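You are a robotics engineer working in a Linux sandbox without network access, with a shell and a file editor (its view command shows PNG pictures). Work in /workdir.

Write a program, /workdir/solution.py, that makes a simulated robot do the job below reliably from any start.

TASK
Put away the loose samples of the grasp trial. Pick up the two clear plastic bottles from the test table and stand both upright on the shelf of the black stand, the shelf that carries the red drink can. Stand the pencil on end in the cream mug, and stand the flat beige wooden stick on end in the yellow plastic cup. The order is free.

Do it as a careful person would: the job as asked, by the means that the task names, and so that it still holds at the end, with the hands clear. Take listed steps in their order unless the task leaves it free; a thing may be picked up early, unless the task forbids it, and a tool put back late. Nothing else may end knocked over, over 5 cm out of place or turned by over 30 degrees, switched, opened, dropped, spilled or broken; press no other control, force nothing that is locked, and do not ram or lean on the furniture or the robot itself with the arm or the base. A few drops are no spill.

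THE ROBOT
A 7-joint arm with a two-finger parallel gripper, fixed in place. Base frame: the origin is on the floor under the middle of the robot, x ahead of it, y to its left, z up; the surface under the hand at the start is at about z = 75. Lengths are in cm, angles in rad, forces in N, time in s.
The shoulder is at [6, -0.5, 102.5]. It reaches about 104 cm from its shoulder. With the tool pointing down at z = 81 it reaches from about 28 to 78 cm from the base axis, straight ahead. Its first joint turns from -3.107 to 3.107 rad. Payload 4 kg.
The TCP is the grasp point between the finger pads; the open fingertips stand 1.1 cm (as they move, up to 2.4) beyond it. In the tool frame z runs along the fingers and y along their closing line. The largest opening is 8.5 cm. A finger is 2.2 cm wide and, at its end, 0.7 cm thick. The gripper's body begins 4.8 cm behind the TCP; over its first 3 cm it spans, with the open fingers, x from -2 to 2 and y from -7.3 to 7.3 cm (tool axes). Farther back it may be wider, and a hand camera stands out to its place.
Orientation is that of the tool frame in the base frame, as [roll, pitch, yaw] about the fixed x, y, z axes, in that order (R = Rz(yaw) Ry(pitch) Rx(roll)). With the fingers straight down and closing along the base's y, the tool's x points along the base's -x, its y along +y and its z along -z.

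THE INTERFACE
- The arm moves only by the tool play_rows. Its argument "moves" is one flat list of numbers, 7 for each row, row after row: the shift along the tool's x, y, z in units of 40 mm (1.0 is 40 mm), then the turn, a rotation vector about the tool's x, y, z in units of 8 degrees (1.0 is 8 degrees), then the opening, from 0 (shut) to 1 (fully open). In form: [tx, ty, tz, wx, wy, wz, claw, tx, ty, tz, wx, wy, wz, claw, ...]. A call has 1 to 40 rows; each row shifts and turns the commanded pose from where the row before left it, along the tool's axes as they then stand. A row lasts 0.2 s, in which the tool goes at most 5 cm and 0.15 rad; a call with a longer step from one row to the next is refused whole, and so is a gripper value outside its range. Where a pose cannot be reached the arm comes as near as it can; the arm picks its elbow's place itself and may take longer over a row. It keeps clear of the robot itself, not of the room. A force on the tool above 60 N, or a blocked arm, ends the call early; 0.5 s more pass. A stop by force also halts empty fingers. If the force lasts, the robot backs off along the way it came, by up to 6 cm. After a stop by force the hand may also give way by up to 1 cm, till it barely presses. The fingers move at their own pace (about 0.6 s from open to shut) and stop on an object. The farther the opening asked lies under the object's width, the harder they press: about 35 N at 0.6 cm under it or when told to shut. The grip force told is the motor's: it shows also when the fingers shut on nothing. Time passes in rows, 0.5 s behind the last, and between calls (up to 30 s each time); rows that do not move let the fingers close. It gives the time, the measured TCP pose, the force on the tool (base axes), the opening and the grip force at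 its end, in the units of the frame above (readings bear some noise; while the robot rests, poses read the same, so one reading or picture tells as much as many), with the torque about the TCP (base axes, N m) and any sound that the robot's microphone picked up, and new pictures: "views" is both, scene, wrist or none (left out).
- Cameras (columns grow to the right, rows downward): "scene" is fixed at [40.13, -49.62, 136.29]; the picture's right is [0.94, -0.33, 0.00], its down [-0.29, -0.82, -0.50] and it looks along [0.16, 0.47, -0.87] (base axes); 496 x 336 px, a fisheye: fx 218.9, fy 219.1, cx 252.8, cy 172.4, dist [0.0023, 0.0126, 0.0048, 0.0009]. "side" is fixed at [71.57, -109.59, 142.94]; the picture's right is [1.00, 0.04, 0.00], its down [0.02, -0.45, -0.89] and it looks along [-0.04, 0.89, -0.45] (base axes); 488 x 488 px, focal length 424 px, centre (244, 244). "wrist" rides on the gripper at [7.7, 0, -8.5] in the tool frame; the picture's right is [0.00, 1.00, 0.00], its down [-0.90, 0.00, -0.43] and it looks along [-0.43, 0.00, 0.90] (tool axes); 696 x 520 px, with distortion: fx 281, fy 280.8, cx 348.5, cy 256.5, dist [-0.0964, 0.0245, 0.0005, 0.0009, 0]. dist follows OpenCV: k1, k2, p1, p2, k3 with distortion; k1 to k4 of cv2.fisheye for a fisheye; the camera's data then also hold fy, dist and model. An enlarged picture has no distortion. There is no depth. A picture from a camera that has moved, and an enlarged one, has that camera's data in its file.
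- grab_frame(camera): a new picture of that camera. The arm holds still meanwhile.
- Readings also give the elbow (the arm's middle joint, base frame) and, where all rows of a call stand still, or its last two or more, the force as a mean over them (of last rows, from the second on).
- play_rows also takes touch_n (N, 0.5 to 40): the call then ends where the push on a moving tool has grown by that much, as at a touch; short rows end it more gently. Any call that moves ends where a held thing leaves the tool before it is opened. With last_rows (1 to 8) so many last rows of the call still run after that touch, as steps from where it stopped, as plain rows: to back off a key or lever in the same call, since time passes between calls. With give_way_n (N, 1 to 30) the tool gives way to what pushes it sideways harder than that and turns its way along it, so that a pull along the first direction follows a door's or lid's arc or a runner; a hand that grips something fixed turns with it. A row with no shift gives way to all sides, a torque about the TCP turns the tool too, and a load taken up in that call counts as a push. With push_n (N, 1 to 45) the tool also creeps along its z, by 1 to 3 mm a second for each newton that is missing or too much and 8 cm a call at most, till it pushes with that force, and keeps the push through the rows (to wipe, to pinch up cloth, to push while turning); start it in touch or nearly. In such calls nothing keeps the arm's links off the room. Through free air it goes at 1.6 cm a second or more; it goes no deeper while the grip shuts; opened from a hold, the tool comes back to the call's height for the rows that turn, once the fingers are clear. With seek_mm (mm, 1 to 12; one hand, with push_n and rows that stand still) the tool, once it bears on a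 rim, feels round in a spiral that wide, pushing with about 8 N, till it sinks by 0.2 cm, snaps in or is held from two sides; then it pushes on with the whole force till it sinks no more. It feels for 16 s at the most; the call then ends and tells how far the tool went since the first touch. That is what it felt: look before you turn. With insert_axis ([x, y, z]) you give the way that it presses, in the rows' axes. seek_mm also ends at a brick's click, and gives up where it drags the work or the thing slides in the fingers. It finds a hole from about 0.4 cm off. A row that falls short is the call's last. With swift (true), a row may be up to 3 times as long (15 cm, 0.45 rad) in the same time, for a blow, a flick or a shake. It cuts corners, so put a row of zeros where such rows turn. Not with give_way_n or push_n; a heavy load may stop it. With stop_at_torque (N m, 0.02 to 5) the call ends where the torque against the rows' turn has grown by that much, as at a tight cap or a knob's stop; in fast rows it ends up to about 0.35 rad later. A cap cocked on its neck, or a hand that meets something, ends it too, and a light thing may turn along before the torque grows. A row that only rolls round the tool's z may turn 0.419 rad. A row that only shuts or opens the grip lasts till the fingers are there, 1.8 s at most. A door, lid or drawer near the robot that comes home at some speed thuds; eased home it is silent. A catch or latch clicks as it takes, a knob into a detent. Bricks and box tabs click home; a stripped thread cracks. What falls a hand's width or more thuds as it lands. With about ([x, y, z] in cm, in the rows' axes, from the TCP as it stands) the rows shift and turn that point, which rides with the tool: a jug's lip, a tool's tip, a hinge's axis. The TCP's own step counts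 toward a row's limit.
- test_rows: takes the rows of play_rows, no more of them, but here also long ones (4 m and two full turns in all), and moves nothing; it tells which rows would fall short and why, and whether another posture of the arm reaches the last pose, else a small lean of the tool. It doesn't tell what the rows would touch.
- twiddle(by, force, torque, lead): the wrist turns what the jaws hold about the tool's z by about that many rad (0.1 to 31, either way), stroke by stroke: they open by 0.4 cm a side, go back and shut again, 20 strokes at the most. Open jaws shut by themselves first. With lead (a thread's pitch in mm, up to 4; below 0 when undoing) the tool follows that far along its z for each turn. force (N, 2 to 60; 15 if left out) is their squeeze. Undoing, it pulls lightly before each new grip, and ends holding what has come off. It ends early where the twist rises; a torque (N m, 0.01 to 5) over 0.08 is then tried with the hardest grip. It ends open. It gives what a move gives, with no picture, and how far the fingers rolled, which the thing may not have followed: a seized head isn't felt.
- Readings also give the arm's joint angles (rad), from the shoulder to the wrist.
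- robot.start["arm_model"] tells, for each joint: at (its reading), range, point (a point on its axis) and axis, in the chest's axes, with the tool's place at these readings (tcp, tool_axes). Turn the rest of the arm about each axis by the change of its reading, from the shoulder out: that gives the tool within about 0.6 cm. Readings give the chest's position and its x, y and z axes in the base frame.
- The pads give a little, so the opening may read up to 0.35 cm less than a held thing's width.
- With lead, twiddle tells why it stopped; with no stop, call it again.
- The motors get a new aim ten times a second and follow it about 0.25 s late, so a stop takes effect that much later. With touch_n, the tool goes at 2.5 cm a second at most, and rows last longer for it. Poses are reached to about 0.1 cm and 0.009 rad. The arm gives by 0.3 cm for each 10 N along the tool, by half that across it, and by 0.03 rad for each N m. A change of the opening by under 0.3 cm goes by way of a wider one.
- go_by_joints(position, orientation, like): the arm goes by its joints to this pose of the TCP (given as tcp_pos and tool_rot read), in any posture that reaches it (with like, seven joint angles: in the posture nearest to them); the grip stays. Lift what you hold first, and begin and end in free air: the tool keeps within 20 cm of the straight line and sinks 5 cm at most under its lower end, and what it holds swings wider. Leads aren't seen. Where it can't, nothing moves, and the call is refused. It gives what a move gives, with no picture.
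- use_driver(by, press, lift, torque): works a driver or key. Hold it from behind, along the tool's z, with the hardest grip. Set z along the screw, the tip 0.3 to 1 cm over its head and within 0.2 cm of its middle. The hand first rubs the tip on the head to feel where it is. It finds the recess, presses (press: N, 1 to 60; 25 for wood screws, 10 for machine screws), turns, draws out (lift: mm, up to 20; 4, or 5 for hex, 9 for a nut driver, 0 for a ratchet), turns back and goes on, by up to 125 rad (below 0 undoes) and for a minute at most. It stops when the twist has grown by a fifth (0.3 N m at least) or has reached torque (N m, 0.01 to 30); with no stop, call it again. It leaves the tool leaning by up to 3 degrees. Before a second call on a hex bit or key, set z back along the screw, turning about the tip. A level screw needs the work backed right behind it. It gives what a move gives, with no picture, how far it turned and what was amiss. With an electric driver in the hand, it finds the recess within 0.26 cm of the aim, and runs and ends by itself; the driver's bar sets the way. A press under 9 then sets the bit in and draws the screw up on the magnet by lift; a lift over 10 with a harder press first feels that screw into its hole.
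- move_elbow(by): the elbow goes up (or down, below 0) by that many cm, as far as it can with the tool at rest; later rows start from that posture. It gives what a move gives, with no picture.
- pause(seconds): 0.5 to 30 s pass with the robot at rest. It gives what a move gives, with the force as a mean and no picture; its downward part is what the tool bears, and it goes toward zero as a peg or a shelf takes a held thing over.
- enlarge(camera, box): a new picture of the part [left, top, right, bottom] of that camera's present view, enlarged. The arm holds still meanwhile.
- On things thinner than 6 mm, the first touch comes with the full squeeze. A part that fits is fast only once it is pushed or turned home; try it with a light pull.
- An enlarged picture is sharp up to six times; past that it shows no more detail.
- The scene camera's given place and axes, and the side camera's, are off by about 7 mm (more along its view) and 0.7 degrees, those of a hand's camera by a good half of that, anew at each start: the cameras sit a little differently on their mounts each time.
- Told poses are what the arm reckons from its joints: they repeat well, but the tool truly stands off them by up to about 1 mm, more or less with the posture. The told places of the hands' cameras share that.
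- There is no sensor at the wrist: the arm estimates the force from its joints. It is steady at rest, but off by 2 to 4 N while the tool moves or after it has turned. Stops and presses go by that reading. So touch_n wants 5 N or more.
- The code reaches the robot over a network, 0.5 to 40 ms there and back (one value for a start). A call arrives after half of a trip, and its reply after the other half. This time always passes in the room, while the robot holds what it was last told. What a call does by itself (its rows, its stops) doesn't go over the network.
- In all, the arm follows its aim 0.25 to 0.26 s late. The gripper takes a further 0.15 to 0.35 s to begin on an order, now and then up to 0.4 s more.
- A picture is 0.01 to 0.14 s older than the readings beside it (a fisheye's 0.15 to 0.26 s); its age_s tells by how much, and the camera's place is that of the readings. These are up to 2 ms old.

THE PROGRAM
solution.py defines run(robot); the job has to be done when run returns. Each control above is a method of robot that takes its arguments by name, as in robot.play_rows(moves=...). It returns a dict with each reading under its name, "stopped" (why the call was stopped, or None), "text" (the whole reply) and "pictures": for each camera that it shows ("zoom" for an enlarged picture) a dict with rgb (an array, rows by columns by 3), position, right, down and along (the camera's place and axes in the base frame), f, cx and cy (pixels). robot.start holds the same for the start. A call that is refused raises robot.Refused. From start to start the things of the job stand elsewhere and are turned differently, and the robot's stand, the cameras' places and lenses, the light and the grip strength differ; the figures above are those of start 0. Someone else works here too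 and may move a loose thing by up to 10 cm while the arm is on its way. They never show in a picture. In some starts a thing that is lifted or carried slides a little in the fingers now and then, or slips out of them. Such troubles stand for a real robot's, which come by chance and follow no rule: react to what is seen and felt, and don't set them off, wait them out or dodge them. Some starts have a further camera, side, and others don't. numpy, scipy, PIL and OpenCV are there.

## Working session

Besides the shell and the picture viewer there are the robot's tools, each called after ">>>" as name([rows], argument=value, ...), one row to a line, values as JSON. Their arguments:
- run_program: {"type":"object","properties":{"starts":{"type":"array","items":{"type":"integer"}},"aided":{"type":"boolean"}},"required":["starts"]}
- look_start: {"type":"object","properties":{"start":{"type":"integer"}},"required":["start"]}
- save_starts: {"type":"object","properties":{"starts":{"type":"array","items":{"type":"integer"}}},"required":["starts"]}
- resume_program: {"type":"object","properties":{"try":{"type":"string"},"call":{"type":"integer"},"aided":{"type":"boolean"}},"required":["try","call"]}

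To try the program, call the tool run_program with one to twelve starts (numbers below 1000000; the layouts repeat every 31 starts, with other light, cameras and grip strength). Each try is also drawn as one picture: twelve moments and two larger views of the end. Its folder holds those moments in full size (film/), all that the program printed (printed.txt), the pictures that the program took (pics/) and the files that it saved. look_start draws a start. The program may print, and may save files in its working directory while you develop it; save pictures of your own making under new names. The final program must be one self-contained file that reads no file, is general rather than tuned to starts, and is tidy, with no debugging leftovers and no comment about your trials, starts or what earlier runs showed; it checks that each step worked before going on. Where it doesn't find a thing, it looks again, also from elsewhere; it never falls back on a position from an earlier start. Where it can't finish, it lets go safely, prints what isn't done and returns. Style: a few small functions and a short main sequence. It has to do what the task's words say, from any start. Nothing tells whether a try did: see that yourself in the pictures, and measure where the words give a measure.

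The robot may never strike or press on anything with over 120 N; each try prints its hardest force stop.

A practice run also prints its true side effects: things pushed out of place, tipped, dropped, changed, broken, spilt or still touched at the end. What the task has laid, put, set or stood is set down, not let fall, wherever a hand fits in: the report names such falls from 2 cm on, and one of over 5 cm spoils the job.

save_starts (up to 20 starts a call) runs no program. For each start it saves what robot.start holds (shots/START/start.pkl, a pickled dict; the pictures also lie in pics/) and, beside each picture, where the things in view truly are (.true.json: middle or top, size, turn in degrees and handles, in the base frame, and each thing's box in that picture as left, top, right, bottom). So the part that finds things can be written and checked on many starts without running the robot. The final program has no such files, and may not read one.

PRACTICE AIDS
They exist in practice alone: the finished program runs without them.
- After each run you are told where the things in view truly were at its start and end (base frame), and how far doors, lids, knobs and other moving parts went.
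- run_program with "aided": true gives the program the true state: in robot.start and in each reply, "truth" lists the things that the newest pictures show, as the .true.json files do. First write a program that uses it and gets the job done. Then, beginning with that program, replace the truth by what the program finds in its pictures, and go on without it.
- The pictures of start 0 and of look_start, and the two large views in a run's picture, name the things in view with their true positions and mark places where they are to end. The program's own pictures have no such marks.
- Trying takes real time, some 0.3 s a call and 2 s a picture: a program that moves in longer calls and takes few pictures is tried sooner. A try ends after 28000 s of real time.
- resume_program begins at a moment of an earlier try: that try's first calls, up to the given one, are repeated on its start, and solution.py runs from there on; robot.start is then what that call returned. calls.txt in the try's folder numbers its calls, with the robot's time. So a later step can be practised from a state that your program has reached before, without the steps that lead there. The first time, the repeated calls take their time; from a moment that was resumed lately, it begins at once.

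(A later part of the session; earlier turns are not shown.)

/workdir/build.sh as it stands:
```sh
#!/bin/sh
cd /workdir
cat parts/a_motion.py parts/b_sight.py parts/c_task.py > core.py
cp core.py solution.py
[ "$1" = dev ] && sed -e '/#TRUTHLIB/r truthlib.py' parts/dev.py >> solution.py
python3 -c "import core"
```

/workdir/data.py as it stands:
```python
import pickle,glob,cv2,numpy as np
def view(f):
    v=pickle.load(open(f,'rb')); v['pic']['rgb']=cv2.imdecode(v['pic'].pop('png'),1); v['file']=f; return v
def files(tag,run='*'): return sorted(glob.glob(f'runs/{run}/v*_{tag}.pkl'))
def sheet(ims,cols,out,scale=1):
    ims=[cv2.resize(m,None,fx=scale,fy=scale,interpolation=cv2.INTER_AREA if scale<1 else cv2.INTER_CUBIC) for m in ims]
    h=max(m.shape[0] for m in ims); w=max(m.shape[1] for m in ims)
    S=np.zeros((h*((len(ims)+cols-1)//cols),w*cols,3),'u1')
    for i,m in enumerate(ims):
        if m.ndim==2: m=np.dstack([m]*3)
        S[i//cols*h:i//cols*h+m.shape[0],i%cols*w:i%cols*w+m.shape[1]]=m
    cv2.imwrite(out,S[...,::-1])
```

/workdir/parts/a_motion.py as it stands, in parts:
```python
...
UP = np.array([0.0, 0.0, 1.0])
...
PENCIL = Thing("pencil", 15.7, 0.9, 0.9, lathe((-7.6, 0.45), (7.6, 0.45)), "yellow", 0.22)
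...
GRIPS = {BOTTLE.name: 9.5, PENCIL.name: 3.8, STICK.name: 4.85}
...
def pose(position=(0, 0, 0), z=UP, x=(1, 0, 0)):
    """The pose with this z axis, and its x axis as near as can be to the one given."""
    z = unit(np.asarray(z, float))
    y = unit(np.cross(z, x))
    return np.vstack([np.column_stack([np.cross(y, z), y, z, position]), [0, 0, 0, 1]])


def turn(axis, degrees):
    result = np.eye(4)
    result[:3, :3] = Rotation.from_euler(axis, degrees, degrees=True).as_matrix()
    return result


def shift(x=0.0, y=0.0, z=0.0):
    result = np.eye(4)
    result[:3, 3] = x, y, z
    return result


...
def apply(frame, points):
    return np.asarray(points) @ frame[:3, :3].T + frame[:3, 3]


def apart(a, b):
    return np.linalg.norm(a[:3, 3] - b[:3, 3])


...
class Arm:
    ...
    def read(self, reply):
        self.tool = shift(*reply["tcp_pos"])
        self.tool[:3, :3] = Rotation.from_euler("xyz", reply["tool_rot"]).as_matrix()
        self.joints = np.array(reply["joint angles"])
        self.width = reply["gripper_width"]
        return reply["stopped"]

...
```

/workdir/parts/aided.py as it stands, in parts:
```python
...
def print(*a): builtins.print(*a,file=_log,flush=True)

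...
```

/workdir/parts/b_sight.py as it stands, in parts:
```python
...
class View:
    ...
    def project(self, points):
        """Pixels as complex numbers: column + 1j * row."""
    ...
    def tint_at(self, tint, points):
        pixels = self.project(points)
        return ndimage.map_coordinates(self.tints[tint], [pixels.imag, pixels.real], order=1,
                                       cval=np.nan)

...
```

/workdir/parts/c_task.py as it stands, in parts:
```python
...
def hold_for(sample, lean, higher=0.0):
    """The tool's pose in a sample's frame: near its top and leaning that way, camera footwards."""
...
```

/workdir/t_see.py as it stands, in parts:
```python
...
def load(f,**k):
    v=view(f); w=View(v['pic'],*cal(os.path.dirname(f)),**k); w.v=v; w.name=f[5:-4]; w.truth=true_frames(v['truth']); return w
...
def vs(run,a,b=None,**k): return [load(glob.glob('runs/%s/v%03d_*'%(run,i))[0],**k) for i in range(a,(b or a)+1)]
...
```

```bash
cd /workdir && cat parts/b_sight.py; cat parts/dev.py
```

```text
# ---------------------------------------------------------------- seeing

Match = namedtuple("Match", "score thing frame")
SURE, LIKELY = 0.55, 0.38


class View:
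    """A picture of the hand camera, in which things can be found."""

    def __init__(self, picture, white, mount=np.eye(4)):
        self.dist = np.array(picture["dist"])
        self.lens = np.array([[picture["f"], 0, picture["cx"]],
                              [0, picture["fy"], picture["cy"]], [0, 0, 1]])
        self.camera = pose(picture["position"], picture["along"], picture["right"]) @ mount
        self.eye = self.camera[:3, 3]
        self.rgb = picture["rgb"][:int(picture["cy"] + 0.17 * picture["fy"])]  # above the fingers
        smooth = cv2.GaussianBlur(np.float32(self.rgb / white), (0, 0), 0.8)
        red, green, blue = cv2.split(np.log(smooth + 0.06))
        warmth, lit = red - blue, np.clip(2 * (green + 1.5), 0, 1)
        pale = 3 * (0.42 - cv2.dilate(warmth, np.ones((5, 5))))
        self.tints = {"yellow": warmth.clip(0) * lit,
                      "beige": np.minimum(warmth, pale).clip(0) * lit,
                      "cyan": np.minimum(green - red, -warmth).clip(0) * lit,
                      "red": red - green, "blue": blue - green, "dark": -green,
                      "black": -green.clip(-1.1),
                      "edge": np.linalg.norm(np.gradient(smooth, axis=1), axis=2) ** 0.5,
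                      "edge": np.linalg.norm(np.gradient(smooth, axis=1), axis=2) ** 0.5,
                      "white": cv2.morphologyEx(green, cv2.MORPH_TOPHAT, np.ones((25, 25)))}

    def project(self, points):
        """Pixels as complex numbers: column + 1j * row."""
        x, y, z = np.moveaxis((points - self.eye) @ self.camera[:3, :3], -1, 0)
        plain = (x + 1j * y) / z.clip(0.5)
        r2, tangential = abs(plain) ** 2, self.dist[3] + 1j * self.dist[2]
        bent = (plain * (1 + self.dist[0] * r2 + self.dist[1] * r2 ** 2)
                + 2 * tangential * r2 + np.conj(tangential) * plain ** 2)
        (fx, _, cx), (_, fy, cy), _ = self.lens
        return fx * bent.real + cx + 1j * (fy * bent.imag + cy)

    def rays(self, pixels):
        """Directions in the camera's own frame."""
        plain = cv2.undistortPoints(np.reshape(pixels, (-1, 1, 2)).astype(float), self.lens, self.dist)
        return unit(np.insert(plain[:, 0], 2, 1, axis=1))

    def tint_at(self, tint, points):
        pixels = self.project(points)
        return ndimage.map_coordinates(self.tints[tint], [pixels.imag, pixels.real], order=1,
                                       cval=np.nan)

    def probes(self, thing, frame):
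        """Points just inside and just outside the thing's outline, in its own frame."""
        eye = apply(np.linalg.inv(frame), self.eye)
        pixels = self.project(apply(frame, thing.shape))
        hull = cv2.convexHull(np.float32([pixels.real, pixels.imag]).T, returnPoints=False)[:, 0]
        corners = thing.shape[np.append(hull, hull[0])]
        arc = np.append(0, np.linalg.norm(np.diff(unit(corners - eye), axis=0), axis=1).cumsum())
        steps = np.linspace(0, arc[-1], 90, endpoint=False)
        rim = np.transpose([np.interp(steps, arc, c) for c in corners.T])
        if thing.name in (BOTTLE.name, CAN.name):  # the colour is a sleeve, seen on its near side
            front = unit(eye * (1, 1, 0))
            rim -= 2 * np.outer((rim @ front).clip(None, 0), front)
        outward = unit(np.cross(np.roll(rim, -1, 0) - np.roll(rim, 1, 0), rim - eye))
        gaps = np.multiply.outer((-1, 1), (0.2, 0.55, 1)) * min(0.45 * thing.width, 0.7)
        return rim + gaps[..., None, None] * outward

    def likeness(self, thing, frames):
        """For each of some like poses, the shares of the outline that stand out and are in view."""
        probes = self.probes(thing, frames[0]).reshape(-1, 3)
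        points = probes @ frames[:, :3, :3].swapaxes(1, 2) + frames[:, None, :3, 3]
        tint = self.tint_at(thing.tint, points).reshape(len(frames), 2, -1)
        contrast = np.tanh((tint[:, 0] - tint[:, 1]) / thing.step * 1.5)
        return np.array([np.nan_to_num(contrast).mean(1), np.isfinite(contrast).mean(1)])

    def profile(self, tint, frame, heights, radius):
        """The tint along the near side of a cylinder round this frame's z axis."""
        front = unit(apply(np.linalg.inv(frame), self.eye) * (1, 1, 0)) * radius
        arc = np.array([apply(turn("z", angle), front) for angle in range(-40, 41, 10)])
        tints = self.tint_at(tint, apply(frame, arc[:, None] + np.outer(heights, UP)))
        return np.nan_to_num(np.median(tints, axis=0))

    def find(self, thing, level, upright):
        """Matches for what might be this thing, lying or standing at that level."""
        centre, size = thing.shape.mean(0), np.ptp(thing.shape, axis=0).max()
        height = level + (thing.length / 2 + centre[2] if upright else thing.height / 2)
        spread = size / 8, size / 8, 0, 0, 0, 0 if upright else 130 / size
        tint = cv2.GaussianBlur(self.tints[thing.tint], (0, 0), 1) / thing.step
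        for threshold in (0.8, 1.3, 2):
            mask = np.uint8(tint > threshold)
            for blob in cv2.findContours(mask, cv2.RETR_LIST, cv2.CHAIN_APPROX_NONE)[0]:
                if len(blob) < 40 or cv2.contourArea(blob, True) > -len(blob):
                    continue
                rays = self.rays(blob) @ self.camera[:3, :3].T
                spots = self.eye + rays * (height - self.eye[2]) / rays[:, 2:].clip(None, -0.01)
                middle, sides, angle = cv2.minAreaRect(np.float32(spots[:, :2]))
                if middle[0] > 12 and np.hypot(*middle) < 130 and 0.3 < max(sides) / size < 3:
                    angle += 90 * ((sides[0] > sides[1]) == (thing is BOTTLE))
                    stance = turn("z", angle) @ turn("y", 0 if upright else 90)
                    yield fit([self], thing, shift(*middle, height) @ stance @ shift(*-centre), spread)


def fit(views, thing, frame, spread=(1.2, 1.2, 0, 0, 0, 6), pivot=None):
    """The best match near this pose, which is shifted and turned in the pivot's axes."""
    if pivot is None:
        pivot = shift(*apply(frame, thing.shape.mean(0)))
    offset, random = np.linalg.inv(pivot) @ frame, np.random.default_rng(0)
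    twists = random.normal(0, spread, (400, 6)) * np.linspace(0, 1.5, 400)[:, None]
    for scale in 0.4 * 0.62 ** np.arange(7):
        frames = pivot @ nudge(twists) @ offset
        scores, in_view = sum(view.likeness(thing, frames) for view in views)
        order = np.argsort(-scores)
        twists = np.repeat(twists[order[:8]], 10, axis=0)
        twists[1:] += random.normal(0, spread, (79, 6)) * scale
    return Match(scores[order[0]] / max(in_view[order[0]], 0.7), thing, frames[order[0]])


def groups(matches):
    """The good matches, gathered by place, with the best of each place first."""
    matches = sorted((m for m in matches if m.score > SURE), key=lambda m: -m.score)
    while matches:
        yield [m for m in matches if apart(m.frame, matches[0].frame) < 5]
        matches = [m for m in matches if apart(m.frame, matches[0].frame) >= 5]


def locate(views, thing, *stances):
    """Matches for a thing in any of these stances, first those that most views agree on."""
    matches = [group[0] for view in views
               for group in groups(m for stance in stances for m in view.find(thing, *stance))]
    ranked = sorted(groups(matches), key=lambda group: -sum(m.score - SURE for m in group))
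    return [group[0] for group in ranked]


def cap_first(views, bottle):
    """The match of a bottle the right way round: the label is bluer at the end near the cap."""
    ends = sum(view.profile("blue", bottle.frame, (0.1, 3.6), 3.15) for view in views)
    if ends[1] > ends[0] or bottle.frame[2, 2] > 0.5:
        return bottle
    return bottle._replace(frame=bottle.frame @ shift(*2 * BOTTLE.shape.mean(0)) @ turn("x", 180))


def by_cap(view, bottle):
    """Labels sit at various heights, so set a bottle's match by the dark line under its cap."""
    offsets = np.linspace(-1.1, 1.1, 45)
    below, line, *cap = (view.profile("dark", bottle.frame, z + offsets, CAP_WIDTH / 2)
                         for z in (8.45, 8.85, 9.25, 9.7))
    offset = offsets[np.argmax(3 * line - below - 2 * np.max(cap, axis=0))]
    thing = bottle.thing._replace(shape=bottle.thing.shape - UP * offset)
    return Match(bottle.score, thing, bottle.frame @ shift(z=offset))


def by_sides(view, sample, frame):
    """A held sample's frame, set by the two straight and nearly mirrored sides of its outline."""
    span, radius = ((0, 3.8), 3.2) if sample.name == BOTTLE.name else ((-6, 3.3), 1.17)
    widths = itertools.product(np.linspace(0.4, 1.4, 100) * radius, repeat=2)
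    ends = np.array([np.transpose([(0, 0), pair, span]) for pair in widths])
    sides, scores, normals = [ends, ends * (1, -1, 1)], [], []
    for ends in sides:
        lines = np.linspace(ends[:, 0], ends[:, 1], 40)
        inner, outer, edge = (view.tint_at(tint, apply(frame, lines * (1, scale, 1))) for tint, scale
                              in ((sample.tint, 0.9), (sample.tint, 1.1), ("edge", 1)))
        evidence = np.tanh((inner - outer) / sample.step) + 4.5 * edge
        scores.append(np.nanmean(evidence, axis=0).reshape(100, 100))
    eye = apply(np.linalg.inv(frame), view.eye)
    for ends, own, other in zip(sides, scores, scores[::-1]):
        line = ends[np.argmax(own + ndimage.maximum_filter(other, int(80 / radius)))]
        normal = unit(np.cross(*(line - eye)))
        normals.append(normal * np.sign(normal[1] * line[0, 1]))
    top = np.linalg.solve([*normals, UP], [*(np.array(normals) @ eye - radius), sample.length / 2])
    axis = np.cross(*normals)
    return frame @ pose(top, axis / axis[2]) @ shift(z=-sample.length / 2)


def by_foot(view, sample, frame):
    """A held thin sample's frame, turned in the fingers till its foot is where it is seen."""
    frames = [frame @ shift(z=sample.length / 4) @ turn("y", angle) @ shift(z=-sample.length / 4)
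              for angle in range(-60, 16)]
    across = [(0, y * sample.width, -sample.length / 2 - 0.2) for y in (-1, -0.3, 0, 0.3, 1)]
    tint = view.tint_at(sample.tint, np.array([apply(frame, across) for frame in frames]))
    ridge = tint[:, 1:4].max(1) - tint[:, ::4].max(1) > 0.8 * sample.step
    return frames[np.argmax(np.cumsum(ridge - 0.3))]


def by_sides(view, sample, frame):
    """A held sample's frame, set by the two straight and nearly mirrored sides of its outline."""
    span = np.clip(sample.shape[[0, -1], 2], -6.5, GRIPS[sample.name] - 1.8)
    radius = sample.shape[:, 1].max() + 0.06
    widths, tapers = np.meshgrid(np.linspace(0.55, 1.3, 120), np.linspace(-0.2, 0.2, 131))
    ys = radius * (widths.reshape(-1, 1) + tapers.reshape(-1, 1) * np.linspace(-1, 1, 40))
    sides = [np.stack(np.broadcast_arrays(0, y, np.linspace(*span, 40)), -1) for y in (ys, -ys)]
    eye, scores, normals = apply(np.linalg.inv(frame), view.eye), [], []
    for lines in sides:
        inner, outer = (view.tint_at(sample.tint, apply(frame, lines * (1, scale, 1)))
                        for scale in (0.92, 1.08))
        edge = view.tint_at("edge", apply(frame, lines))
        evidence = np.tanh((inner - outer) / sample.step) + 4.5 * edge
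        scores.append(np.nansum(evidence, 1).reshape(widths.shape))
    play = int(25 * np.ptp(span) / radius), int(200 / radius)
    for lines, own, other in zip(sides, scores, scores[::-1]):
        ends = lines[np.argmax(own + ndimage.maximum_filter(other, play)), [0, -1]]
        normal = unit(np.cross(*(ends - eye)))
        normals.append(normal * np.sign(normal[1] * ends[0, 1]))
    top = np.linalg.solve([*normals, UP], [*(np.dot(normals, eye) - radius), sample.length / 2])
    axis = np.cross(*normals)
    return frame @ pose(top, axis / axis[2]) @ shift(z=-sample.length / 2)


def by_foot(view, sample, frame):
    """A held thin sample's frame, turned in the fingers till its foot is where it is seen."""
    grip = GRIPS[sample.name]
    frames = [frame @ shift(z=grip) @ turn("y", angle) @ shift(z=-grip) for angle in range(-60, 16)]
    across = [(0, y * sample.width, -sample.length / 2 - 0.2) for y in (-1, -0.3, 0, 0.3, 1)]
    tint = view.tint_at(sample.tint, np.array([apply(frame, across) for frame in frames]))
    covered = tint[:, 1:4].max(1) - tint[:, ::4].max(1) > 0.8 * sample.step
    return frames[np.argmax(np.cumsum(covered - 0.3))]


def by_handle(views, mug):
    """The match of the mug, turned so that its x axis points to the handle."""
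    handle = np.array([(5.3, 0, 3.0), (6.6, 0, 1.8), (7.1, 0, 0), (6.6, 0, -1.5)])
    frames = [mug.frame @ turn("z", angle) for angle in range(0, 360, 5)]
    points = np.array([apply(frame, handle) for frame in frames])
    votes = sum(np.nansum(view.tint_at(MUG.tint, points).clip(0, 0.12) - 0.06, 1) for view in views)
    return mug._replace(frame=frames[np.argmax(votes)])


def find_stand(views):
    """The stand's frame: at the front foot of its near wall, x along the shelf and y into it."""
    walls = [fit(views, WALL, shift(z=-WALL.height / 2) @ edge.frame, (1, 2.5, 0, 0, 0, 2))
             for edge in locate(views, WALL_EDGE, (TABLE + WALL.height, False))[:4]]
    for wall in sorted(walls, key=lambda match: -match.score):
        if wall.score > LIKELY:
            centre, normal = wall.frame[:3, 3], wall.frame[:3, 1]
            return (pose(centre, UP, normal * np.sign(normal @ centre))
                    @ shift(0, -WALL.length / 2, -WALL.height / 2))
    return None


def stands_in(views, sample, vessel):
    """Whether the upper part of a sample is seen sticking out of a vessel."""
    shape = (sample.shape + UP * sample.length / 2).clip((-9, -9, 9), (9, 9, 13.4))
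    part = sample._replace(shape=shape, step=1.5 * sample.step)
    foot = shift(*vessel.frame[:2, 3], TABLE + VESSEL_FLOOR)
    return fit(views, part, foot, (0.7, 0.7, 0.2, 16, 16, 30), foot @ shift(z=2.5)).score > LIKELY


def table_colour(pictures):
    pixels = np.vstack([picture["rgb"].reshape(-1, 3) for picture in pictures])
    return np.median(pixels[pixels[:, 1] >= np.percentile(pixels[:, 1], 80)], axis=0)


def mount_error(views):
    """How the camera sits off its told place, such that rays to like features meet."""
    sift, features, pairs = cv2.SIFT_create(contrastThreshold=0.02), [], []
    for view in views:
        points, descriptors = sift.detectAndCompute(np.ascontiguousarray(view.rgb), None)
        if len(points) > 1:
            features.append((view.camera, view.rays([p.pt for p in points]), descriptors))
    for (a, rays_a, marks_a), (b, rays_b, marks_b) in itertools.combinations(features, 2):
        alike = [best for best, second in cv2.BFMatcher().knnMatch(marks_a, marks_b, k=2)
                 if best.distance < 0.7 * second.distance]
        pairs.append((a, rays_a[[m.queryIdx for m in alike]], b, rays_b[[m.trainIdx for m in alike]]))

    def misses(twist):
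        result = [twist / 0.3]
        for a, rays_a, b, rays_b in pairs:
            step = np.linalg.inv(a @ nudge(twist)) @ b @ nudge(twist)
            rays_b = rays_b @ step[:3, :3].T
            normals = np.cross(unit(step[:3, 3]), [rays_a, rays_b])
            result.append(700 * (normals[0] * rays_b).sum(1) / np.sqrt((normals ** 2).sum((0, 2))))
        return np.concatenate(result)
    rough = optimize.least_squares(misses, np.zeros(6), loss="cauchy", f_scale=4).x
    return nudge(optimize.least_squares(misses, rough, loss="cauchy").x)


# ---- development harness
import pickle as _pk, time as _time, traceback as _tb
np.set_printoptions(precision=2,suppress=True,linewidth=200)
_log=open('log.txt','w'); _S=dict(clock=0,n=0,truth=[],t0=_time.process_time())
def log(*a): print('%6.1f'%_S['clock'],*a,file=_log,flush=True)
#TRUTHLIB
def _err(m):
    c=m.frame[:3,3]; T=[F for n,F in _S['truth'] if n==m.thing.name]
    if not T: return ''
    F=min(T,key=lambda F:np.linalg.norm(F[:3,3]-c))
    return 'err %s ang %.1f'%(c-F[:3,3],np.degrees(np.arccos(min(1,abs(F[:3,2]@m.frame[:3,2])))))
def _track(rep):
    T=shift(*rep['tcp_pos']); T[:3,:3]=Rotation.from_euler('xyz',rep['tool_rot']).as_matrix()
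    held=_S['arm'].opening==0 and rep['gripper_width']>.4; new={}
    if not held: _S['ref']=None
    for t in rep['truth']:
        n=NAMES.get(t['name'])
        if not n: continue
        c=np.array(t['centre']); new.setdefault(n,[]).append(c); h=apply(np.linalg.inv(T),c)
        if held and n in('bottle','pencil','stick') and np.linalg.norm(h)<11.5 and abs(h[1])<2:
            if _S.get('ref') is None: _S['ref']=_S['ref0']=h; log('INHAND',n,h,t['tilt'])
            elif np.linalg.norm(h-_S['ref'])>.3: _S['ref']=h; log('SLID',n,h-_S['ref0'],'tilt',t['tilt'],'tool z',T[:3,2],'tcp',T[:3,3])
        elif n in _S.get('old',{}) and min(np.linalg.norm(c-o) for o in _S['old'][n])>.4: log('MOVED',n,c,t['yaw'],t['tilt'],t['foot_top_z'],'tcp',T[:3,3])
    for n in new: _S.setdefault('old',{})[n]=new[n]+_S.get('old',{}).get(n,[])[:400]
class _Robot:
    def __init__(s,r): s.r=r; s.start=r.start; s.Refused=r.Refused
    def __getattr__(s,name):
        def call(**k):
            try: rep=getattr(s.r,name)(**k)
            except s.Refused as e: log('REFUSED',name,str(e)[:60]); raise
            _S['clock']=rep.get('clock',_S['clock'])
            if rep.get('stopped') or rep.get('heard'): log('STOP',name,str(rep.get('stopped'))[:50],rep.get('heard'),rep.get('tcp_pos'))
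            if name=='go_by_joints' and abs(np.subtract(rep['joint angles'],k['like'])).max()>.3 and not rep['stopped']: log('JOINTS OFF',rep['joint angles'],np.array(k['like']))
            try:
                if 'truth' in rep: _S['truth']=true_frames(rep['truth']); _S['last']={**_S.get('last',{}),**rep}; _track(_S['last'])
            except Exception as e: log('harness',repr(e))
            if name=='grab_frame':
                tag=[f.name for f in _tb.extract_stack() if f.name in('tour','pick_up','carry','set_down','check_hold')][-1]; _S['n']+=1
                p=dict(rep['pictures']['wrist']); p['png']=cv2.imencode('.png',p.pop('rgb'))[1]
                _pk.dump(dict(tag=tag,pic=p,tool=_S['arm'].tool,truth=rep.get('truth',[]),clock=_S['clock']),open('v%03d_%s.pkl'%(_S['n'],tag),'wb'))
            return rep
        return call
_fit=fit
def fit(views,thing,frame,*a):
    m=_fit(views,thing,frame,*a); who=_tb.extract_stack()[-2].name
    if who not in('find','find_stand'):
        d=np.linalg.inv(frame)@m.frame
        log('fit',who,'v%d'%_S['n'],thing.name,'%.2f'%m.score,'d',d[:3,3],'%.1f'%np.degrees(np.arccos(min(1,d[2,2]))),_err(m) if who!='stands_in' else '')
    return m
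_interpret=Scene.interpret
def interpret(s,pics):
    t=_time.process_time(); r=_interpret(s,pics)
    _pk.dump((s.white,s.mount),open('cal.pkl','wb'))
    f=lambda m:'%s %.2f %s'%(m.thing.name,m.score,m.frame[:3,3].round(1))
    log('SURVEY v%d'%_S['n'],len(pics),r,'%.0fs'%(_time.process_time()-t),'stand',None if s.stand is None else (s.stand[:2,3],s.stand[1,0].round(3)),'|',*map(f,s.landmarks.values()),'| loose',*map(f,s.loose),'| shelved',*map(f,s.shelved),s.filled)
    return r
Scene.interpret=interpret
_grip=Arm.grip
def grip(s,o):
    _grip(s,o)
    if o==0: log('shut',s.width,s.tool[:3,3],s.tool[:3,2])
Arm.grip=grip
_init=Arm.__init__
def init(s,r): _S['arm']=s; _init(s,r)
Arm.__init__=init
_sb=Setback.__init__
Setback.__init__=lambda s,*a:(log('SETBACK',*a),_sb(s,*a))[1]
_run=run
def run(robot):
    _run(_Robot(robot)); log('cpu %.0f'%(_time.process_time()-_S['t0']))
_check=check_hold
def check_hold(scene):
    h=scene.arm.hold; v=_check(scene); d=h@np.linalg.inv(scene.arm.hold)
    if h is not scene.arm.hold: log('NEWHOLD',d[:3,3],np.degrees(d[:2,2]))
    return v
```

```bash
cd /workdir && grep -v -E "stands_in|SURVEY" runs/015_start23/log.txt | cut -c1-170; echo; grep -E "MOVED|SLID|NEWHOLD|SETBACK|STOP" runs/015_start6/log.txt | cut -c1-170
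```

```text
  82.2 fit pick_up v10 bottle 0.90 d [0.   0.25 0.03] 0.9 err [ 0.69 -0.39  0.  ] ang 0.8
  90.4 INHAND bottle [9.14 0.11 3.67] 91
  90.4 shut 3.0 [ 61.11 -49.72  78.78] [ 0.27 -0.17 -0.95]
  90.4 fit pick_up v11 bottle 0.86 d [ 0.    0.04 -0.01] 1.0 err [-0.01  0.09 -0.1 ] ang 1.0
  93.6 fit check_hold v12 bottle 0.87 d [ 0.    0.02 -0.1 ] 0.0 err [ 0.15 -0.01  0.02] ang 1.3
 103.5 fit check_hold v13 bottle 0.88 d [-0.   -0.01 -0.01] 0.0 err [0.09 0.07 0.17] ang 0.7
 106.5 fit check_hold v14 bottle 0.87 d [ 0.   -0.02 -0.01] 0.0 err [0.1  0.15 0.21] ang 1.2
 113.1 STOP play_rows stopped in row 15: the force on the tool changed b None [96.48, -15.05, 120.68]
 157.8 fit pick_up v20 bottle 0.97 d [ 0.   -0.09 -0.09] 0.2 err [-0.12 -0.59  0.  ] ang 1.1
 166.7 INHAND bottle [ 9.45 -0.05  1.15] 90
 166.7 shut 3.0 [ 79.64 -48.51  78.74] [ 0.56 -0.15 -0.82]
 166.7 fit pick_up v21 bottle 0.96 d [ 0.    0.26 -0.04] 1.8 err [ 0.26 -0.03 -0.1 ] ang 1.7
 169.8 fit check_hold v22 bottle 0.96 d [-0.   -0.04 -0.04] 0.0 err [ 0.11  0.08 -0.02] ang 0.2
 169.8 REFUSED go_by_joints it found no way there; nothing moved
 185.6 fit check_hold v23 bottle 0.95 d [ 0.   -0.06  0.01] 0.0 err [0.1  0.17 0.04] ang 2.5
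 187.9 fit check_hold v24 bottle 0.96 d [-0.   -0.06 -0.08] 0.0 err [ 0.11  0.1  -0.07] ang 2.2
 194.2 STOP play_rows stopped in row 16: the force on the tool changed b None [80.64, -15.67, 120.29]
 238.2 fit pick_up v30 pencil 0.90 d [0.   0.14 0.29] 0.8 err [ 0.09  0.15 -0.05] ang 0.3
 244.7 STOP play_rows stopped in row 7: the force on the tool changed by None [20.8, -20.55, 77.62]
 246.0 INHAND pencil [ 3.28 -0.04  3.93] 0
 246.0 shut 0.89 [ 20.81 -20.57  77.66] [ 0.07  0.42 -0.9 ]
 246.0 fit pick_up v31 pencil 0.85 d [ 0.   -0.03  0.37] 0.0 err [ 0.09  0.5  -0.05] ang 0.3
 249.0 fit check_hold v32 pencil 0.87 d [ 0.   -0.02 -0.37] 0.0 err [ 0.13  0.58 -0.08] ang 2.1
 261.2 fit check_hold v33 pencil 0.84 d [ 0.    0.01 -0.29] 0.0 err [ 0.09 -0.05 -0.61] ang 3.1
 261.2 fit relocate v33 mug 0.79 d [0.18 0.24 0.  ] 0.0 err [0.25 0.24 0.05] ang 0.0
 264.1 fit check_hold v34 pencil 0.89 d [-0.   -0.01 -0.76] 0.0 err [ 0.1   1.49 -0.81] ang 21.0
 264.1 NEWHOLD [1.36 0.   0.25] [-20.53  -0.  ]
 271.0 STOP play_rows stopped in row 20: the force on the tool changed b None [49.17, 15.57, 91.51]
 271.0 SLID pencil [ 0.07  0.09 -0.76] tilt 59 tool z [ 0.    0.7  -0.71] tcp [49.17 15.57 91.51]
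 271.0 MOVED mug [50.7 15.6 81.1] 39.0 26 [74.0, 88.2] tcp [49.17 15.57 91.51]
 274.3 STOP play_rows stopped in row 4: the force on the tool changed by None [49.21, 15.7, 91.17]
 275.1 MOVED mug [50.4 15.4 79.7] 41.0 0 [75.0, 84.5] tcp [49.13 15.39 92.17]
 275.1 SETBACK something is in the way
 294.6 STOP play_rows stopped in row 15: the force on the tool changed b None [20.81, -20.44, 78.17]
 344.7 fit pick_up v40 stick 0.94 d [ 0.    0.06 -0.09] 0.0 err [ 0.05 -0.01  0.  ] ang 0.0
 352.0 INHAND stick [4.38 0.07 3.97] 0
 352.0 shut 2.18 [ 37.64 -25.29  77.65] [-0.4  -0.12 -0.91]
 352.0 fit pick_up v41 stick 0.96 d [ 0.    0.05 -0.08] 0.2 err [-0.04  0.02  0.  ] ang 0.2
 355.0 fit check_hold v42 stick 0.96 d [-0.   -0.    0.13] 0.0 err [0.12 0.09 0.23] ang 0.4
 360.9 fit check_hold v43 stick 0.98 d [-0.   -0.04 -0.2 ] 0.0 err [ 0.11 -0.14 -0.24] ang 3.2
 360.9 fit relocate v43 cup 0.94 d [0.01 0.27 0.  ] 0.0 err [ 0.22 -0.    0.  ] ang 0.0
 363.7 fit check_hold v44 stick 0.99 d [-0.   -0.02  0.32] 0.0 err [-0.01 -0.06  0.23] ang 0.6
 373.0 STOP play_rows stopped in row 16: the force on the tool changed b None [60.38, -13.93, 88.28]
 373.0 fit set_down v45 cup 0.97 d [ 0.11 -0.    0.  ] 0.0 err [0.11 0.   0.  ] ang 0.0
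 414.5 fit pick_up v52 pencil 0.91 d [0.   0.17 0.32] 0.9 err [ 0.03  0.14 -0.05] ang 0.5
 422.2 INHAND pencil [ 2.53 -0.08  5.3 ] 22
 422.2 shut 0.78 [ 20.55 -21.36  77.45] [ 0.13  0.7  -0.71]
 422.2 fit pick_up v53 pencil 0.88 d [0.   0.03 0.61] 0.1 err [ 0.22  0.75 -0.05] ang 0.4
 425.3 fit check_hold v54 pencil 0.88 d [-0.   -0.02 -0.43] 0.0 err [0.16 0.67 0.04] ang 21.0
 435.6 fit check_hold v55 pencil 0.80 d [ 0.    0.06 -0.41] 0.0 err [ 0.06  0.18 -0.69] ang 0.9
 435.6 fit relocate v55 mug 0.84 d [-0.3  -0.04  0.  ] 0.0 err [0.17 0.43 0.05] ang 0.0
 438.4 fit check_hold v56 pencil 0.82 d [ 0.    0.08 -0.47] 0.0 err [ 0.2   0.11 -0.74] ang 1.0
 447.6 STOP play_rows stopped in row 16: the force on the tool changed b None [47.76, 15.95, 89.05]
 447.6 fit set_down v57 mug 0.77 d [-0.12 -0.    0.  ] 0.0 err [0.08 0.36 0.05] ang 0.0
 450.6 MOVED pencil [51.2 12.8 83.2] -37.0 72 [75.6, 90.7] tcp [49.94 13.8  89.11]
 472.9 cpu 76

 110.9 STOP play_rows stopped in row 16: the force on the tool changed b None [94.57, 4.05, 120.22]
 188.3 STOP play_rows stopped in row 16: the force on the tool changed b None [80.72, 3.6, 120.5]
 231.0 MOVED mug [38.4 16.1 79.7] -92.0 0 [75.0, 84.5] tcp [34.94  1.35 88.39]
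 232.2 MOVED mug [38.5 19.  79.7] -92.0 0 [75.0, 84.5] tcp [34.14  1.14 84.42]
 237.5 STOP play_rows stopped in row 7: the force on the tool changed by None [33.28, 1.01, 77.46]
 263.1 STOP play_rows stopped in row 15: the force on the tool changed b None [37.68, 22.64, 87.52]
 266.0 MOVED pencil [39.6 18.4 83.2] -67.0 70 [75.6, 90.7] tcp [38.96 20.28 87.67]
 337.7 STOP play_rows stopped in row 16: the force on the tool changed b None [58.86, 8.35, 88.26]
```

```bash
cd /workdir && for s in 12 19 20 21 22 24 25 26; do echo "== $s"; grep -E "SLID|NEWHOLD|SETBACK|JOINTS|cpu" runs/015_start$s/log.txt | cut -c1-130; done; grep -h check_hold runs/015_*/log.txt | awk '{print $5,$6}' | sort | awk '{a[$1]=a[$1]" "$2} END{for(k in a) print k, substr(a[k],1,100)}'
```

```text
== 12
 181.7 NEWHOLD [-0.28  0.02  0.03] [4.61 0.97]
 316.8 SETBACK the arm stopped on its way: the held thing left the tool; the commanded pose is now the measured one
 371.3 SETBACK it slipped out of the fingers
 422.6 SETBACK it slipped out of the fingers
 488.2 SLID stick [ 0.08 -0.04  0.65] tilt 85 tool z [ 0.5   0.5  -0.71] tcp [ 50.11   2.78 103.21]
 488.2 NEWHOLD [0.38 0.1  0.06] [-7.53  0.15]
 526.5 cpu 89
== 19
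 316.4 SLID stick [-0.19  0.12  0.3 ] tilt 92 tool z [ 0.23  0.88 -0.42] tcp [ 56.38   3.69 100.52]
 350.8 cpu 64
== 20
 236.8 SETBACK it slipped out of the fingers
 426.7 cpu 76
== 21
 316.8 SETBACK the fingers did not shut on it
 372.1 SETBACK it slipped out of the fingers
 437.0 SLID stick [-0.02 -0.03  0.62] tilt 84 tool z [ 0.19  0.68 -0.7 ] tcp [ 45.59  -0.62 103.29]
 437.0 NEWHOLD [ 0.57 -0.02  0.02] [-4.01  0.23]
 473.9 cpu 86
== 22
 366.6 cpu 71
== 24
 251.6 NEWHOLD [ 0.33 -0.    0.01] [-4.99  0.  ]
 360.3 cpu 69
== 25
 181.1 NEWHOLD [-0.52  0.03  0.03] [ 4.43 -1.  ]
 320.1 SETBACK it slipped out of the fingers
 386.1 SLID stick [0.11 0.09 0.5 ] tilt 93 tool z [ 0.45  0.79 -0.42] tcp [ 58.77 -13.23 100.5 ]
 424.0 cpu 73
== 26
 244.7 NEWHOLD [ 0.33 -0.    0.01] [-4.99  0.  ]
 363.6 cpu 68
pencil  0.74 0.75 0.76 0.78 0.78 0.80 0.81 0.81 0.82 0.82 0.84 0.84 0.87 0.88 0.88 0.88 0.89 0.90 0.91 0.91
stick  0.89 0.90 0.90 0.94 0.94 0.95 0.95 0.95 0.95 0.96 0.96 0.96 0.96 0.96 0.97 0.97 0.97 0.97 0.97 0.98
bottle  0.75 0.75 0.79 0.80 0.80 0.80 0.81 0.84 0.86 0.86 0.86 0.87 0.87 0.87 0.87 0.88 0.88 0.88 0.88 0.88
```

```bash
cd /workdir && cat t_hand.py | head -60; cat > /tmp/show.py <<'E'
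import sys,pickle,cv2,numpy as np
ims=[]
for f in sys.argv[2:]:
    d=pickle.load(open(f,'rb')); im=cv2.imdecode(d['pic']['png'],1)[:,:,::-1]; ims.append(im)
cv2.imwrite(sys.argv[1],np.hstack(ims))
E
ls runs/015_start23 | head -80 | tr '\n' ' '; python3 /tmp/show.py /tmp/a.png runs/015_start23/v033* runs/015_start23/v034*
```

```text
from t_see import *
def pairs(runs='01[2-9]_*'):
    for d in sorted(glob.glob('runs/'+runs)):
        fs=sorted(glob.glob(d+'/v*.pkl'))
        for a,b in zip(fs,fs[1:]):
            if 'pick_up' in a and 'carry' in b:
                A,B=load(a),load(b)
                n,F=min([(n,F) for n,F in A.truth if n in('bottle','pencil','stick')],key=lambda x:apart(x[1],A.v['tool']))
                G=min([G for m,G in B.truth if m==n],key=lambda G:apart(G,B.v['tool']))
                yield n,A,B,F,G
if __name__=='__main__':
    P=list(pairs()); pickle.dump([(n,A.v['file'],B.v['file'],F,G) for n,A,B,F,G in P],open('pairs.pkl','wb'))
    ims=[]
    for k in 'pencil','stick':
        for n,A,B,F,G in [p for p in P if p[0]==k][2:10]: ims+=[w.v['pic']['rgb'][:400,248:448] for w in(A,B)]
    sheet(ims,8,'pics/a.png')
cal.pkl calls.txt film film.png log.txt pics printed.txt solution.py v001_tour.pkl v002_tour.pkl v003_tour.pkl v004_tour.pkl v005_tour.pkl v006_tour.pkl v007_tour.pkl v008_tour.pkl v009_tour.pkl v010_pick_up.pkl v011_pick_up.pkl v012_check_hold.pkl v013_check_hold.pkl v014_check_hold.pkl v015_tour.pkl v016_tour.pkl v017_tour.pkl v018_tour.pkl v019_tour.pkl v020_pick_up.pkl v021_pick_up.pkl v022_check_hold.pkl v023_check_hold.pkl v024_check_hold.pkl v025_tour.pkl v026_tour.pkl v027_tour.pkl v028_tour.pkl v029_tour.pkl v030_pick_up.pkl v031_pick_up.pkl v032_check_hold.pkl v033_check_hold.pkl v034_check_hold.pkl v035_tour.pkl v036_tour.pkl v037_tour.pkl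 v038_tour.pkl v039_tour.pkl v040_pick_up.pkl v041_pick_up.pkl v042_check_hold.pkl v043_check_hold.pkl v044_check_hold.pkl v045_set_down.pkl v046_set_down.pkl v047_tour.pkl v048_tour.pkl v049_tour.pkl v050_tour.pkl v051_tour.pkl v052_pick_up.pkl v053_pick_up.pkl v054_check_hold.pkl v055_check_hold.pkl v056_check_hold.pkl v057_set_down.pkl v058_set_down.pkl v059_tour.pkl v060_tour.pkl v061_tour.pkl v062_tour.pkl v063_tour.pkl 
```

View /tmp/a.png

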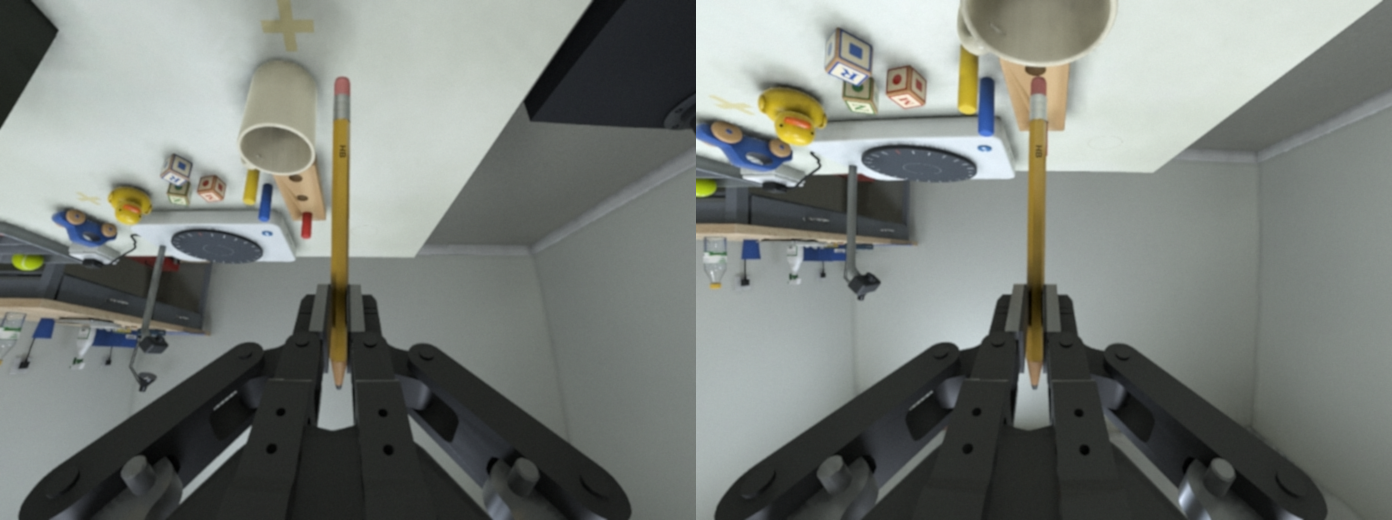

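```bash
cd /workdir && cat t_see.py | head -40; cat truthlib.py; grep -h "SLID pencil" runs/01[345]_*/log.txt | cut -c1-150
```

```text
from core import *
from data import *
from truthlib import true_frames
import sys,time,os
np.set_printoptions(precision=2,suppress=True,linewidth=200)
TH=dict(bottle=BOTTLE,pencil=PENCIL,stick=STICK,mug=MUG,cup=CUP,can=CAN,wall=WALL_EDGE)
def cal(run):
    if os.path.exists(run+'/cal.pkl'): return pickle.load(open(run+'/cal.pkl','rb'))
    return table_colour([view(f)['pic'] for f in sorted(glob.glob(run+'/v*.pkl'))[:4]]),nudge(np.load(run+'/cal.npy'))
def load(f,**k):
    v=view(f); w=View(v['pic'],*cal(os.path.dirname(f)),**k); w.v=v; w.name=f[5:-4]; w.truth=true_frames(v['truth']); return w
def views(tags,runs='*',**k):
    for f in sorted(glob.glob('runs/'+runs+'/v*.pkl')):
        if f.split('/')[-1][5:-4] in tags: yield load(f,**k)
def vs(run,a,b=None,**k): return [load(glob.glob('runs/%s/v%03d_*'%(run,i))[0],**k) for i in range(a,(b or a)+1)]
def draw(w,thing,F,im=None,col=(255,0,255)):
    im=w.v['pic']['rgb'].copy() if im is None else im
    for p in w.project(apply(F,w.probes(thing,F).mean((0,1)))):
        if 0<=p.real<695 and 0<=p.imag<519: cv2.circle(im,(int(p.real+.5),int(p.imag+.5)),1,col,-1)
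    return im
def crop(w,thing,F,im,n=200):
    p=w.project(apply(F,thing.shape)); c=p.mean(); r=int(abs(p-c).max()*1.25)+5
    return cv2.resize(cv2.getRectSubPix(im,(2*r,2*r),(float(round(c.real))+.5,float(round(c.imag))+.5)),(n,n),interpolation=cv2.INTER_AREA)
import numpy as np
NAMES={'water bottle':'bottle','pencil':'pencil','wooden spacer':'stick','mug':'mug','plastic cup':'cup','drink can':'can','black stand':'wall'}
def _pose(p,z,x):
    z=np.array(z,float); z/=np.linalg.norm(z); y=np.cross(z,x); y/=np.linalg.norm(y)
    return np.vstack([np.column_stack([np.cross(y,z),y,z,p]),[0,0,0,1]])
def true_frames(truth):
    out=[]
    for t in truth:
        n=NAMES.get(t['name'])
        if not n: continue
        c=np.array(t['centre']); y,ti=np.radians(t['yaw']),np.radians(t['tilt'] or 0); h=np.array([np.cos(y),np.sin(y),0]); U=np.array([0,0,1.])
        if n=='bottle': F=_pose(c,[np.sin(y)*np.sin(ti),-np.cos(y)*np.sin(ti),np.cos(ti)],-U if ti>.5 else h)
        elif n in('pencil','stick'):
            if c[2]>77: F=_pose(c,h*np.cos(ti)+U*np.sin(ti),[.3,.7,.1])
            else: F=_pose(c,h,-U)
        elif n=='wall': F=_pose(c-(96.7,12.5,95.7)+(70.65,15,116.3),(0,1,0),-U)
        else: F=_pose(c-1.9*h*(n=='mug'),U,h)
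        out.append((n,F))
    return out
1023.7 SLID pencil [-0.18 -0.05  0.26] tilt 38 tool z [-0.25 -0.08 -0.96] tcp [33.16 16.93 95.79]
 146.4 SLID pencil [-1.89 -0.19  1.98] tilt 20 tool z [-0.11  0.56 -0.82] tcp [ 33.27 -18.69  80.78]
 333.9 SLID pencil [-0.66  0.09  3.39] tilt 39 tool z [-0.03  0.17 -0.98] tcp [ 33.05 -19.88  90.35]
 375.9 SLID pencil [-0.22 -0.    0.35] tilt 10 tool z [-0.12  0.7  -0.71] tcp [ 33.26 -21.53  78.08]
  31.8 SLID pencil [-0.19 -0.1   0.32] tilt 21 tool z [-0.24  0.52 -0.82] tcp [33.17  4.79 89.66]
 117.5 SLID pencil [-2.84  0.12  3.03] tilt 54 tool z [-0.17  0.39 -0.91] tcp [33.52 -4.43 89.6 ]
 123.0 SLID pencil [-0.56  0.06  1.33] tilt 40 tool z [-0.17  0.38 -0.91] tcp [31.85 -0.12 80.61]
 123.9 SLID pencil [0.05 0.06 0.41] tilt 39 tool z [-0.17  0.39 -0.91] tcp [31.71 -0.09 78.  ]
 222.7 SLID pencil [-0.7  -0.04  1.27] tilt 41 tool z [-0.18  0.38 -0.91] tcp [31.7   0.13 80.61]
 231.1 SLID pencil [-0.11 -0.07  0.31] tilt 39 tool z [-0.18  0.38 -0.91] tcp [31.68  0.13 77.99]
 268.4 SLID pencil [-0.23 -0.02  0.25] tilt 39 tool z [-0.24  0.52 -0.82] tcp [31.95 -0.33 99.76]
 271.0 SLID pencil [ 0.07  0.09 -0.76] tilt 59 tool z [ 0.    0.7  -0.71] tcp [49.17 15.57 91.51]
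```

```bash
cd /workdir && python3 - <<'E'
s=open('parts/b_sight.py').read()
a=s.index('def by_sides'); b=s.index('def by_sides',a+10)
s=s[:a]+s[b:]
l='''                      "edge": np.linalg.norm(np.gradient(smooth, axis=1), axis=2) ** 0.5,\n'''
s=s.replace(l+l,l)
a=s.index('def by_foot'); b=s.index('def by_handle')
s=s[:a]+'''def markings(view, frame):
    """The colours along the lower half of the pencil, if it is in this pose."""
    points = apply(frame, np.outer(np.linspace(0.9 - PENCIL.length / 2, -1, 60), UP))
    return np.array([view.tint_at(tint, points) for tint in ("red", "blue")])


def by_markings(view, known, frame):
    """The held pencil's frame, turned or drawn out of the fingers till its markings agree."""
    grip = shift(z=GRIPS[PENCIL.name])
    slides = [grip @ turn("y", angle) @ np.linalg.inv(grip) for angle in range(0, -61, -1)]
    slides += [shift(z=-way) for way in np.linspace(0, 2, 21)]
    errors = [abs(markings(view, frame @ slide) - known).mean() for slide in slides]
    return frame @ slides[np.argmin(np.nan_to_num(errors, nan=np.inf))]


'''+s[b:]
open('parts/b_sight.py','w').write(s)
E
./build.sh; cat > t_pen.py <<'E'
from t_see import *
for d in sorted(glob.glob('runs/01[2-9]_*')):
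    fs=sorted(glob.glob(d+'/v*.pkl')); A=None; out=[]
    for a,b in zip(fs,fs[1:]):
        if not('carry' in b or 'check_hold' in b): A=None; continue
        if 'pick_up' in a:
            A=load(a)
            n,F=min([(n,F) for n,F in A.truth if n in('bottle','pencil','stick')],key=lambda x:apart(x[1],A.v['tool']))
            if n!='pencil': A=None; continue
            hold=hold_for(PENCIL,np.degrees(np.arccos(-A.v['tool'][2,2]))); H=np.linalg.inv(hold)
            known=markings(A,A.v['tool']@H); c0=(hold@np.linalg.inv(A.v['tool'])@F)[:3,3]; out.append('|')
        if A is None: continue
        B=load(b); G=[G for m,G in B.truth if m=='pencil']
        fr=B.v['tool']@H; E=np.linalg.inv(fr)@by_markings(B,known,fr)
        t=(np.linalg.inv(fr)@G[0])[:3,3]-c0 if G else np.full(3,np.nan)
        out.append('%s %.0f/%.1f (%.0f/%.1f) e%.2f'%(b.split('/')[-1][1:4],np.degrees(np.arcsin(E[0,2])),E[2,3],-np.degrees(t[0]/3.8),t[2],abs(markings(B,fr@E)-known).mean()))
    print(d[5:],*out)
E
python3 t_pen.py 2>&1 | cut -c1-260
```

```text
012_start0 | 030 -1/0.0 (-1/-0.1) e0.04
012_start28 | 036 -60/1.9 (1/-0.1) e0.02
013_start11 | 028 -53/1.5 (-1/-0.1) e0.05
013_start12 | 036 -32/0.6 (-0/0.1) e0.03
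013_start13 | 028 -2/0.0 (-2/0.1) e0.04
013_start14 | 028 0/-0.0 (0/0.0) e0.06
013_start15 | 028 -2/0.0 (-0/-0.0) e0.05
013_start17 | 028 -32/0.6 (-1/-0.0) e0.02
013_start18 | 028 -35/0.7 (-1/0.1) e0.01
013_start19 | 122 -4/0.0 (-5/-0.1) e0.04
013_start28 | 034 -1/0.0 (-0/-0.0) e0.06
013_start6 | 036 0/0.0 (-1/-0.1) e0.04
013_start8 | 028 -20/0.2 (-0/0.0) e0.08
013_start9 | 028 -56/1.7 (-3/0.0) e0.09
014_start12
014_start14
014_start19
015_start12 | 032 -0/0.0 (-1/-0.1) e0.01 033 -36/0.7 (-1/-0.0) e0.02 034 -11/0.1 (0/-0.0) e0.03
015_start19 | 032 0/-0.0 (-1/-0.0) e0.01 033 -9/0.0 (-0/-0.0) e0.02 034 -10/0.1 (-1/-0.0) e0.04
015_start20 | 051 -0/0.0 (-0/-0.0) e0.01 052 -22/0.3 (-1/0.1) e0.03 053 -36/0.7 (-1/0.0) e0.03
015_start21 | 032 0/-0.1 (-1/-0.0) e0.01 033 -20/0.2 (-0/0.1) e0.03 034 -60/1.9 (-1/0.1) e0.02
015_start22 | 032 0/0.0 (-0/-0.0) e0.01 033 -60/1.9 (-0/0.0) e0.03 034 -56/1.7 (-1/0.0) e0.03
015_start23 | 032 0/0.0 (-1/0.0) e0.01 033 -3/0.0 (-1/0.1) e0.02 034 -3/0.0 (-2/0.2) e0.07 | 054 0/0.0 (-1/-0.0) e0.02 055 -1/0.0 (-1/0.0) e0.06 056 -1/0.0 (-1/-0.0) e0.08
015_start24 | 032 0/0.0 (-1/-0.0) e0.02 033 -1/0.0 (-1/-0.0) e0.05 034 -2/0.0 (-1/-0.1) e0.05
015_start25 | 032 -0/0.0 (-1/-0.0) e0.01 033 -1/0.0 (-1/-0.0) e0.04 034 -1/0.0 (-0/0.0) e0.07
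015_start26 | 032 -0/-0.1 (0/-0.0) e0.02 033 0/0.0 (-2/-0.1) e0.11 034 -3/0.0 (-2/-0.1) e0.08
015_start6 | 032 -1/0.0 (-0/-0.1) e0.02 033 -1/0.0 (-1/-0.0) e0.04 034 -1/0.0 (-0/-0.0) e0.03 035 0/0.0 (-1/-0.1) e0.04
```

```bash
cd /workdir && cat > /tmp/t.py <<'E'
from t_see import *
ims=[]
for r,ns in (('015_start22',(31,33,34)),('015_start21',(31,34)),('015_start23',(31,34)),('015_start26',(31,33))):
    for n in ns:
        w=vs(r,n)[0]
        if n==31: H=np.linalg.inv(hold_for(PENCIL,np.degrees(np.arccos(-w.v['tool'][2,2]))))
        im=cv2.resize(w.v['pic']['rgb'][:420,310:386],None,fx=2,fy=2)
        for p in w.project(apply(w.v['tool']@H,[(0,.8,z) for z in np.arange(-8,9)])): cv2.circle(im,(int((p.real-310)*2),int(p.imag*2)),2,(255,0,255),-1)
        ims.append(im)
cv2.imwrite('/tmp/a.png',np.hstack(ims)[:,:,::-1])
E
PYTHONPATH=. python3 /tmp/t.py
```

```text
Traceback (most recent call last):
  File "/tmp/t.py", line 1, in <module>
    from t_see import *
  File "/workdir/t_see.py", line 1, in <module>
    from core import *
  File "/workdir/core.py", line 9, in <module>
    import cv2
ModuleNotFoundError: No module named 'cv2'
```

View /tmp/a.png

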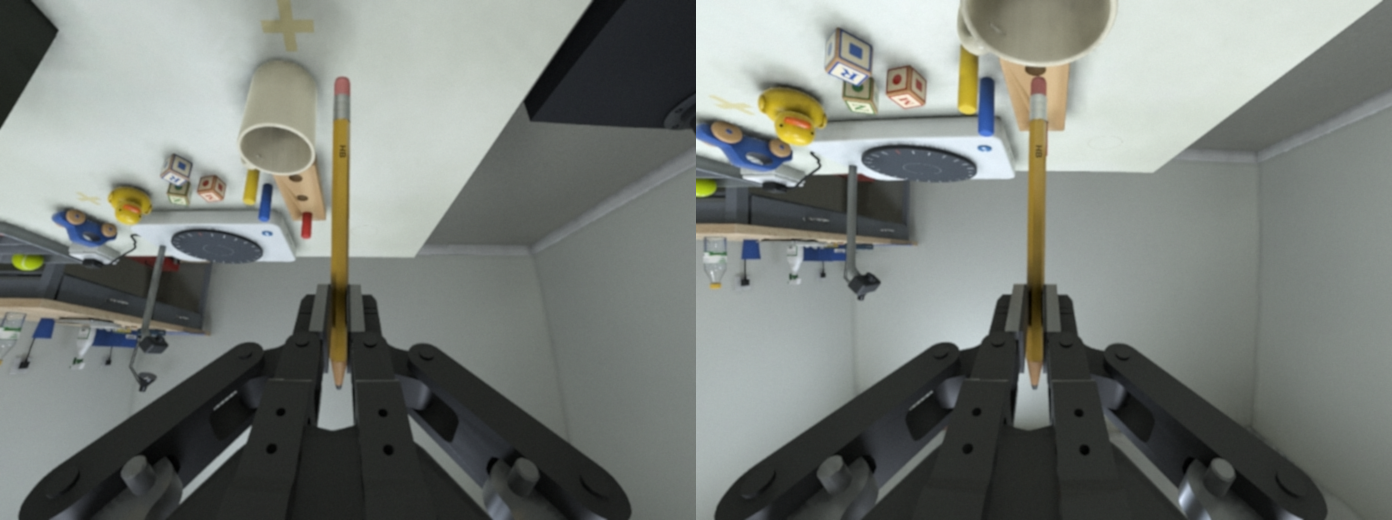

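```bash
cd /workdir && cp /tmp/t.py t_tmp.py && python3 t_tmp.py
```

```text
(no output)
```

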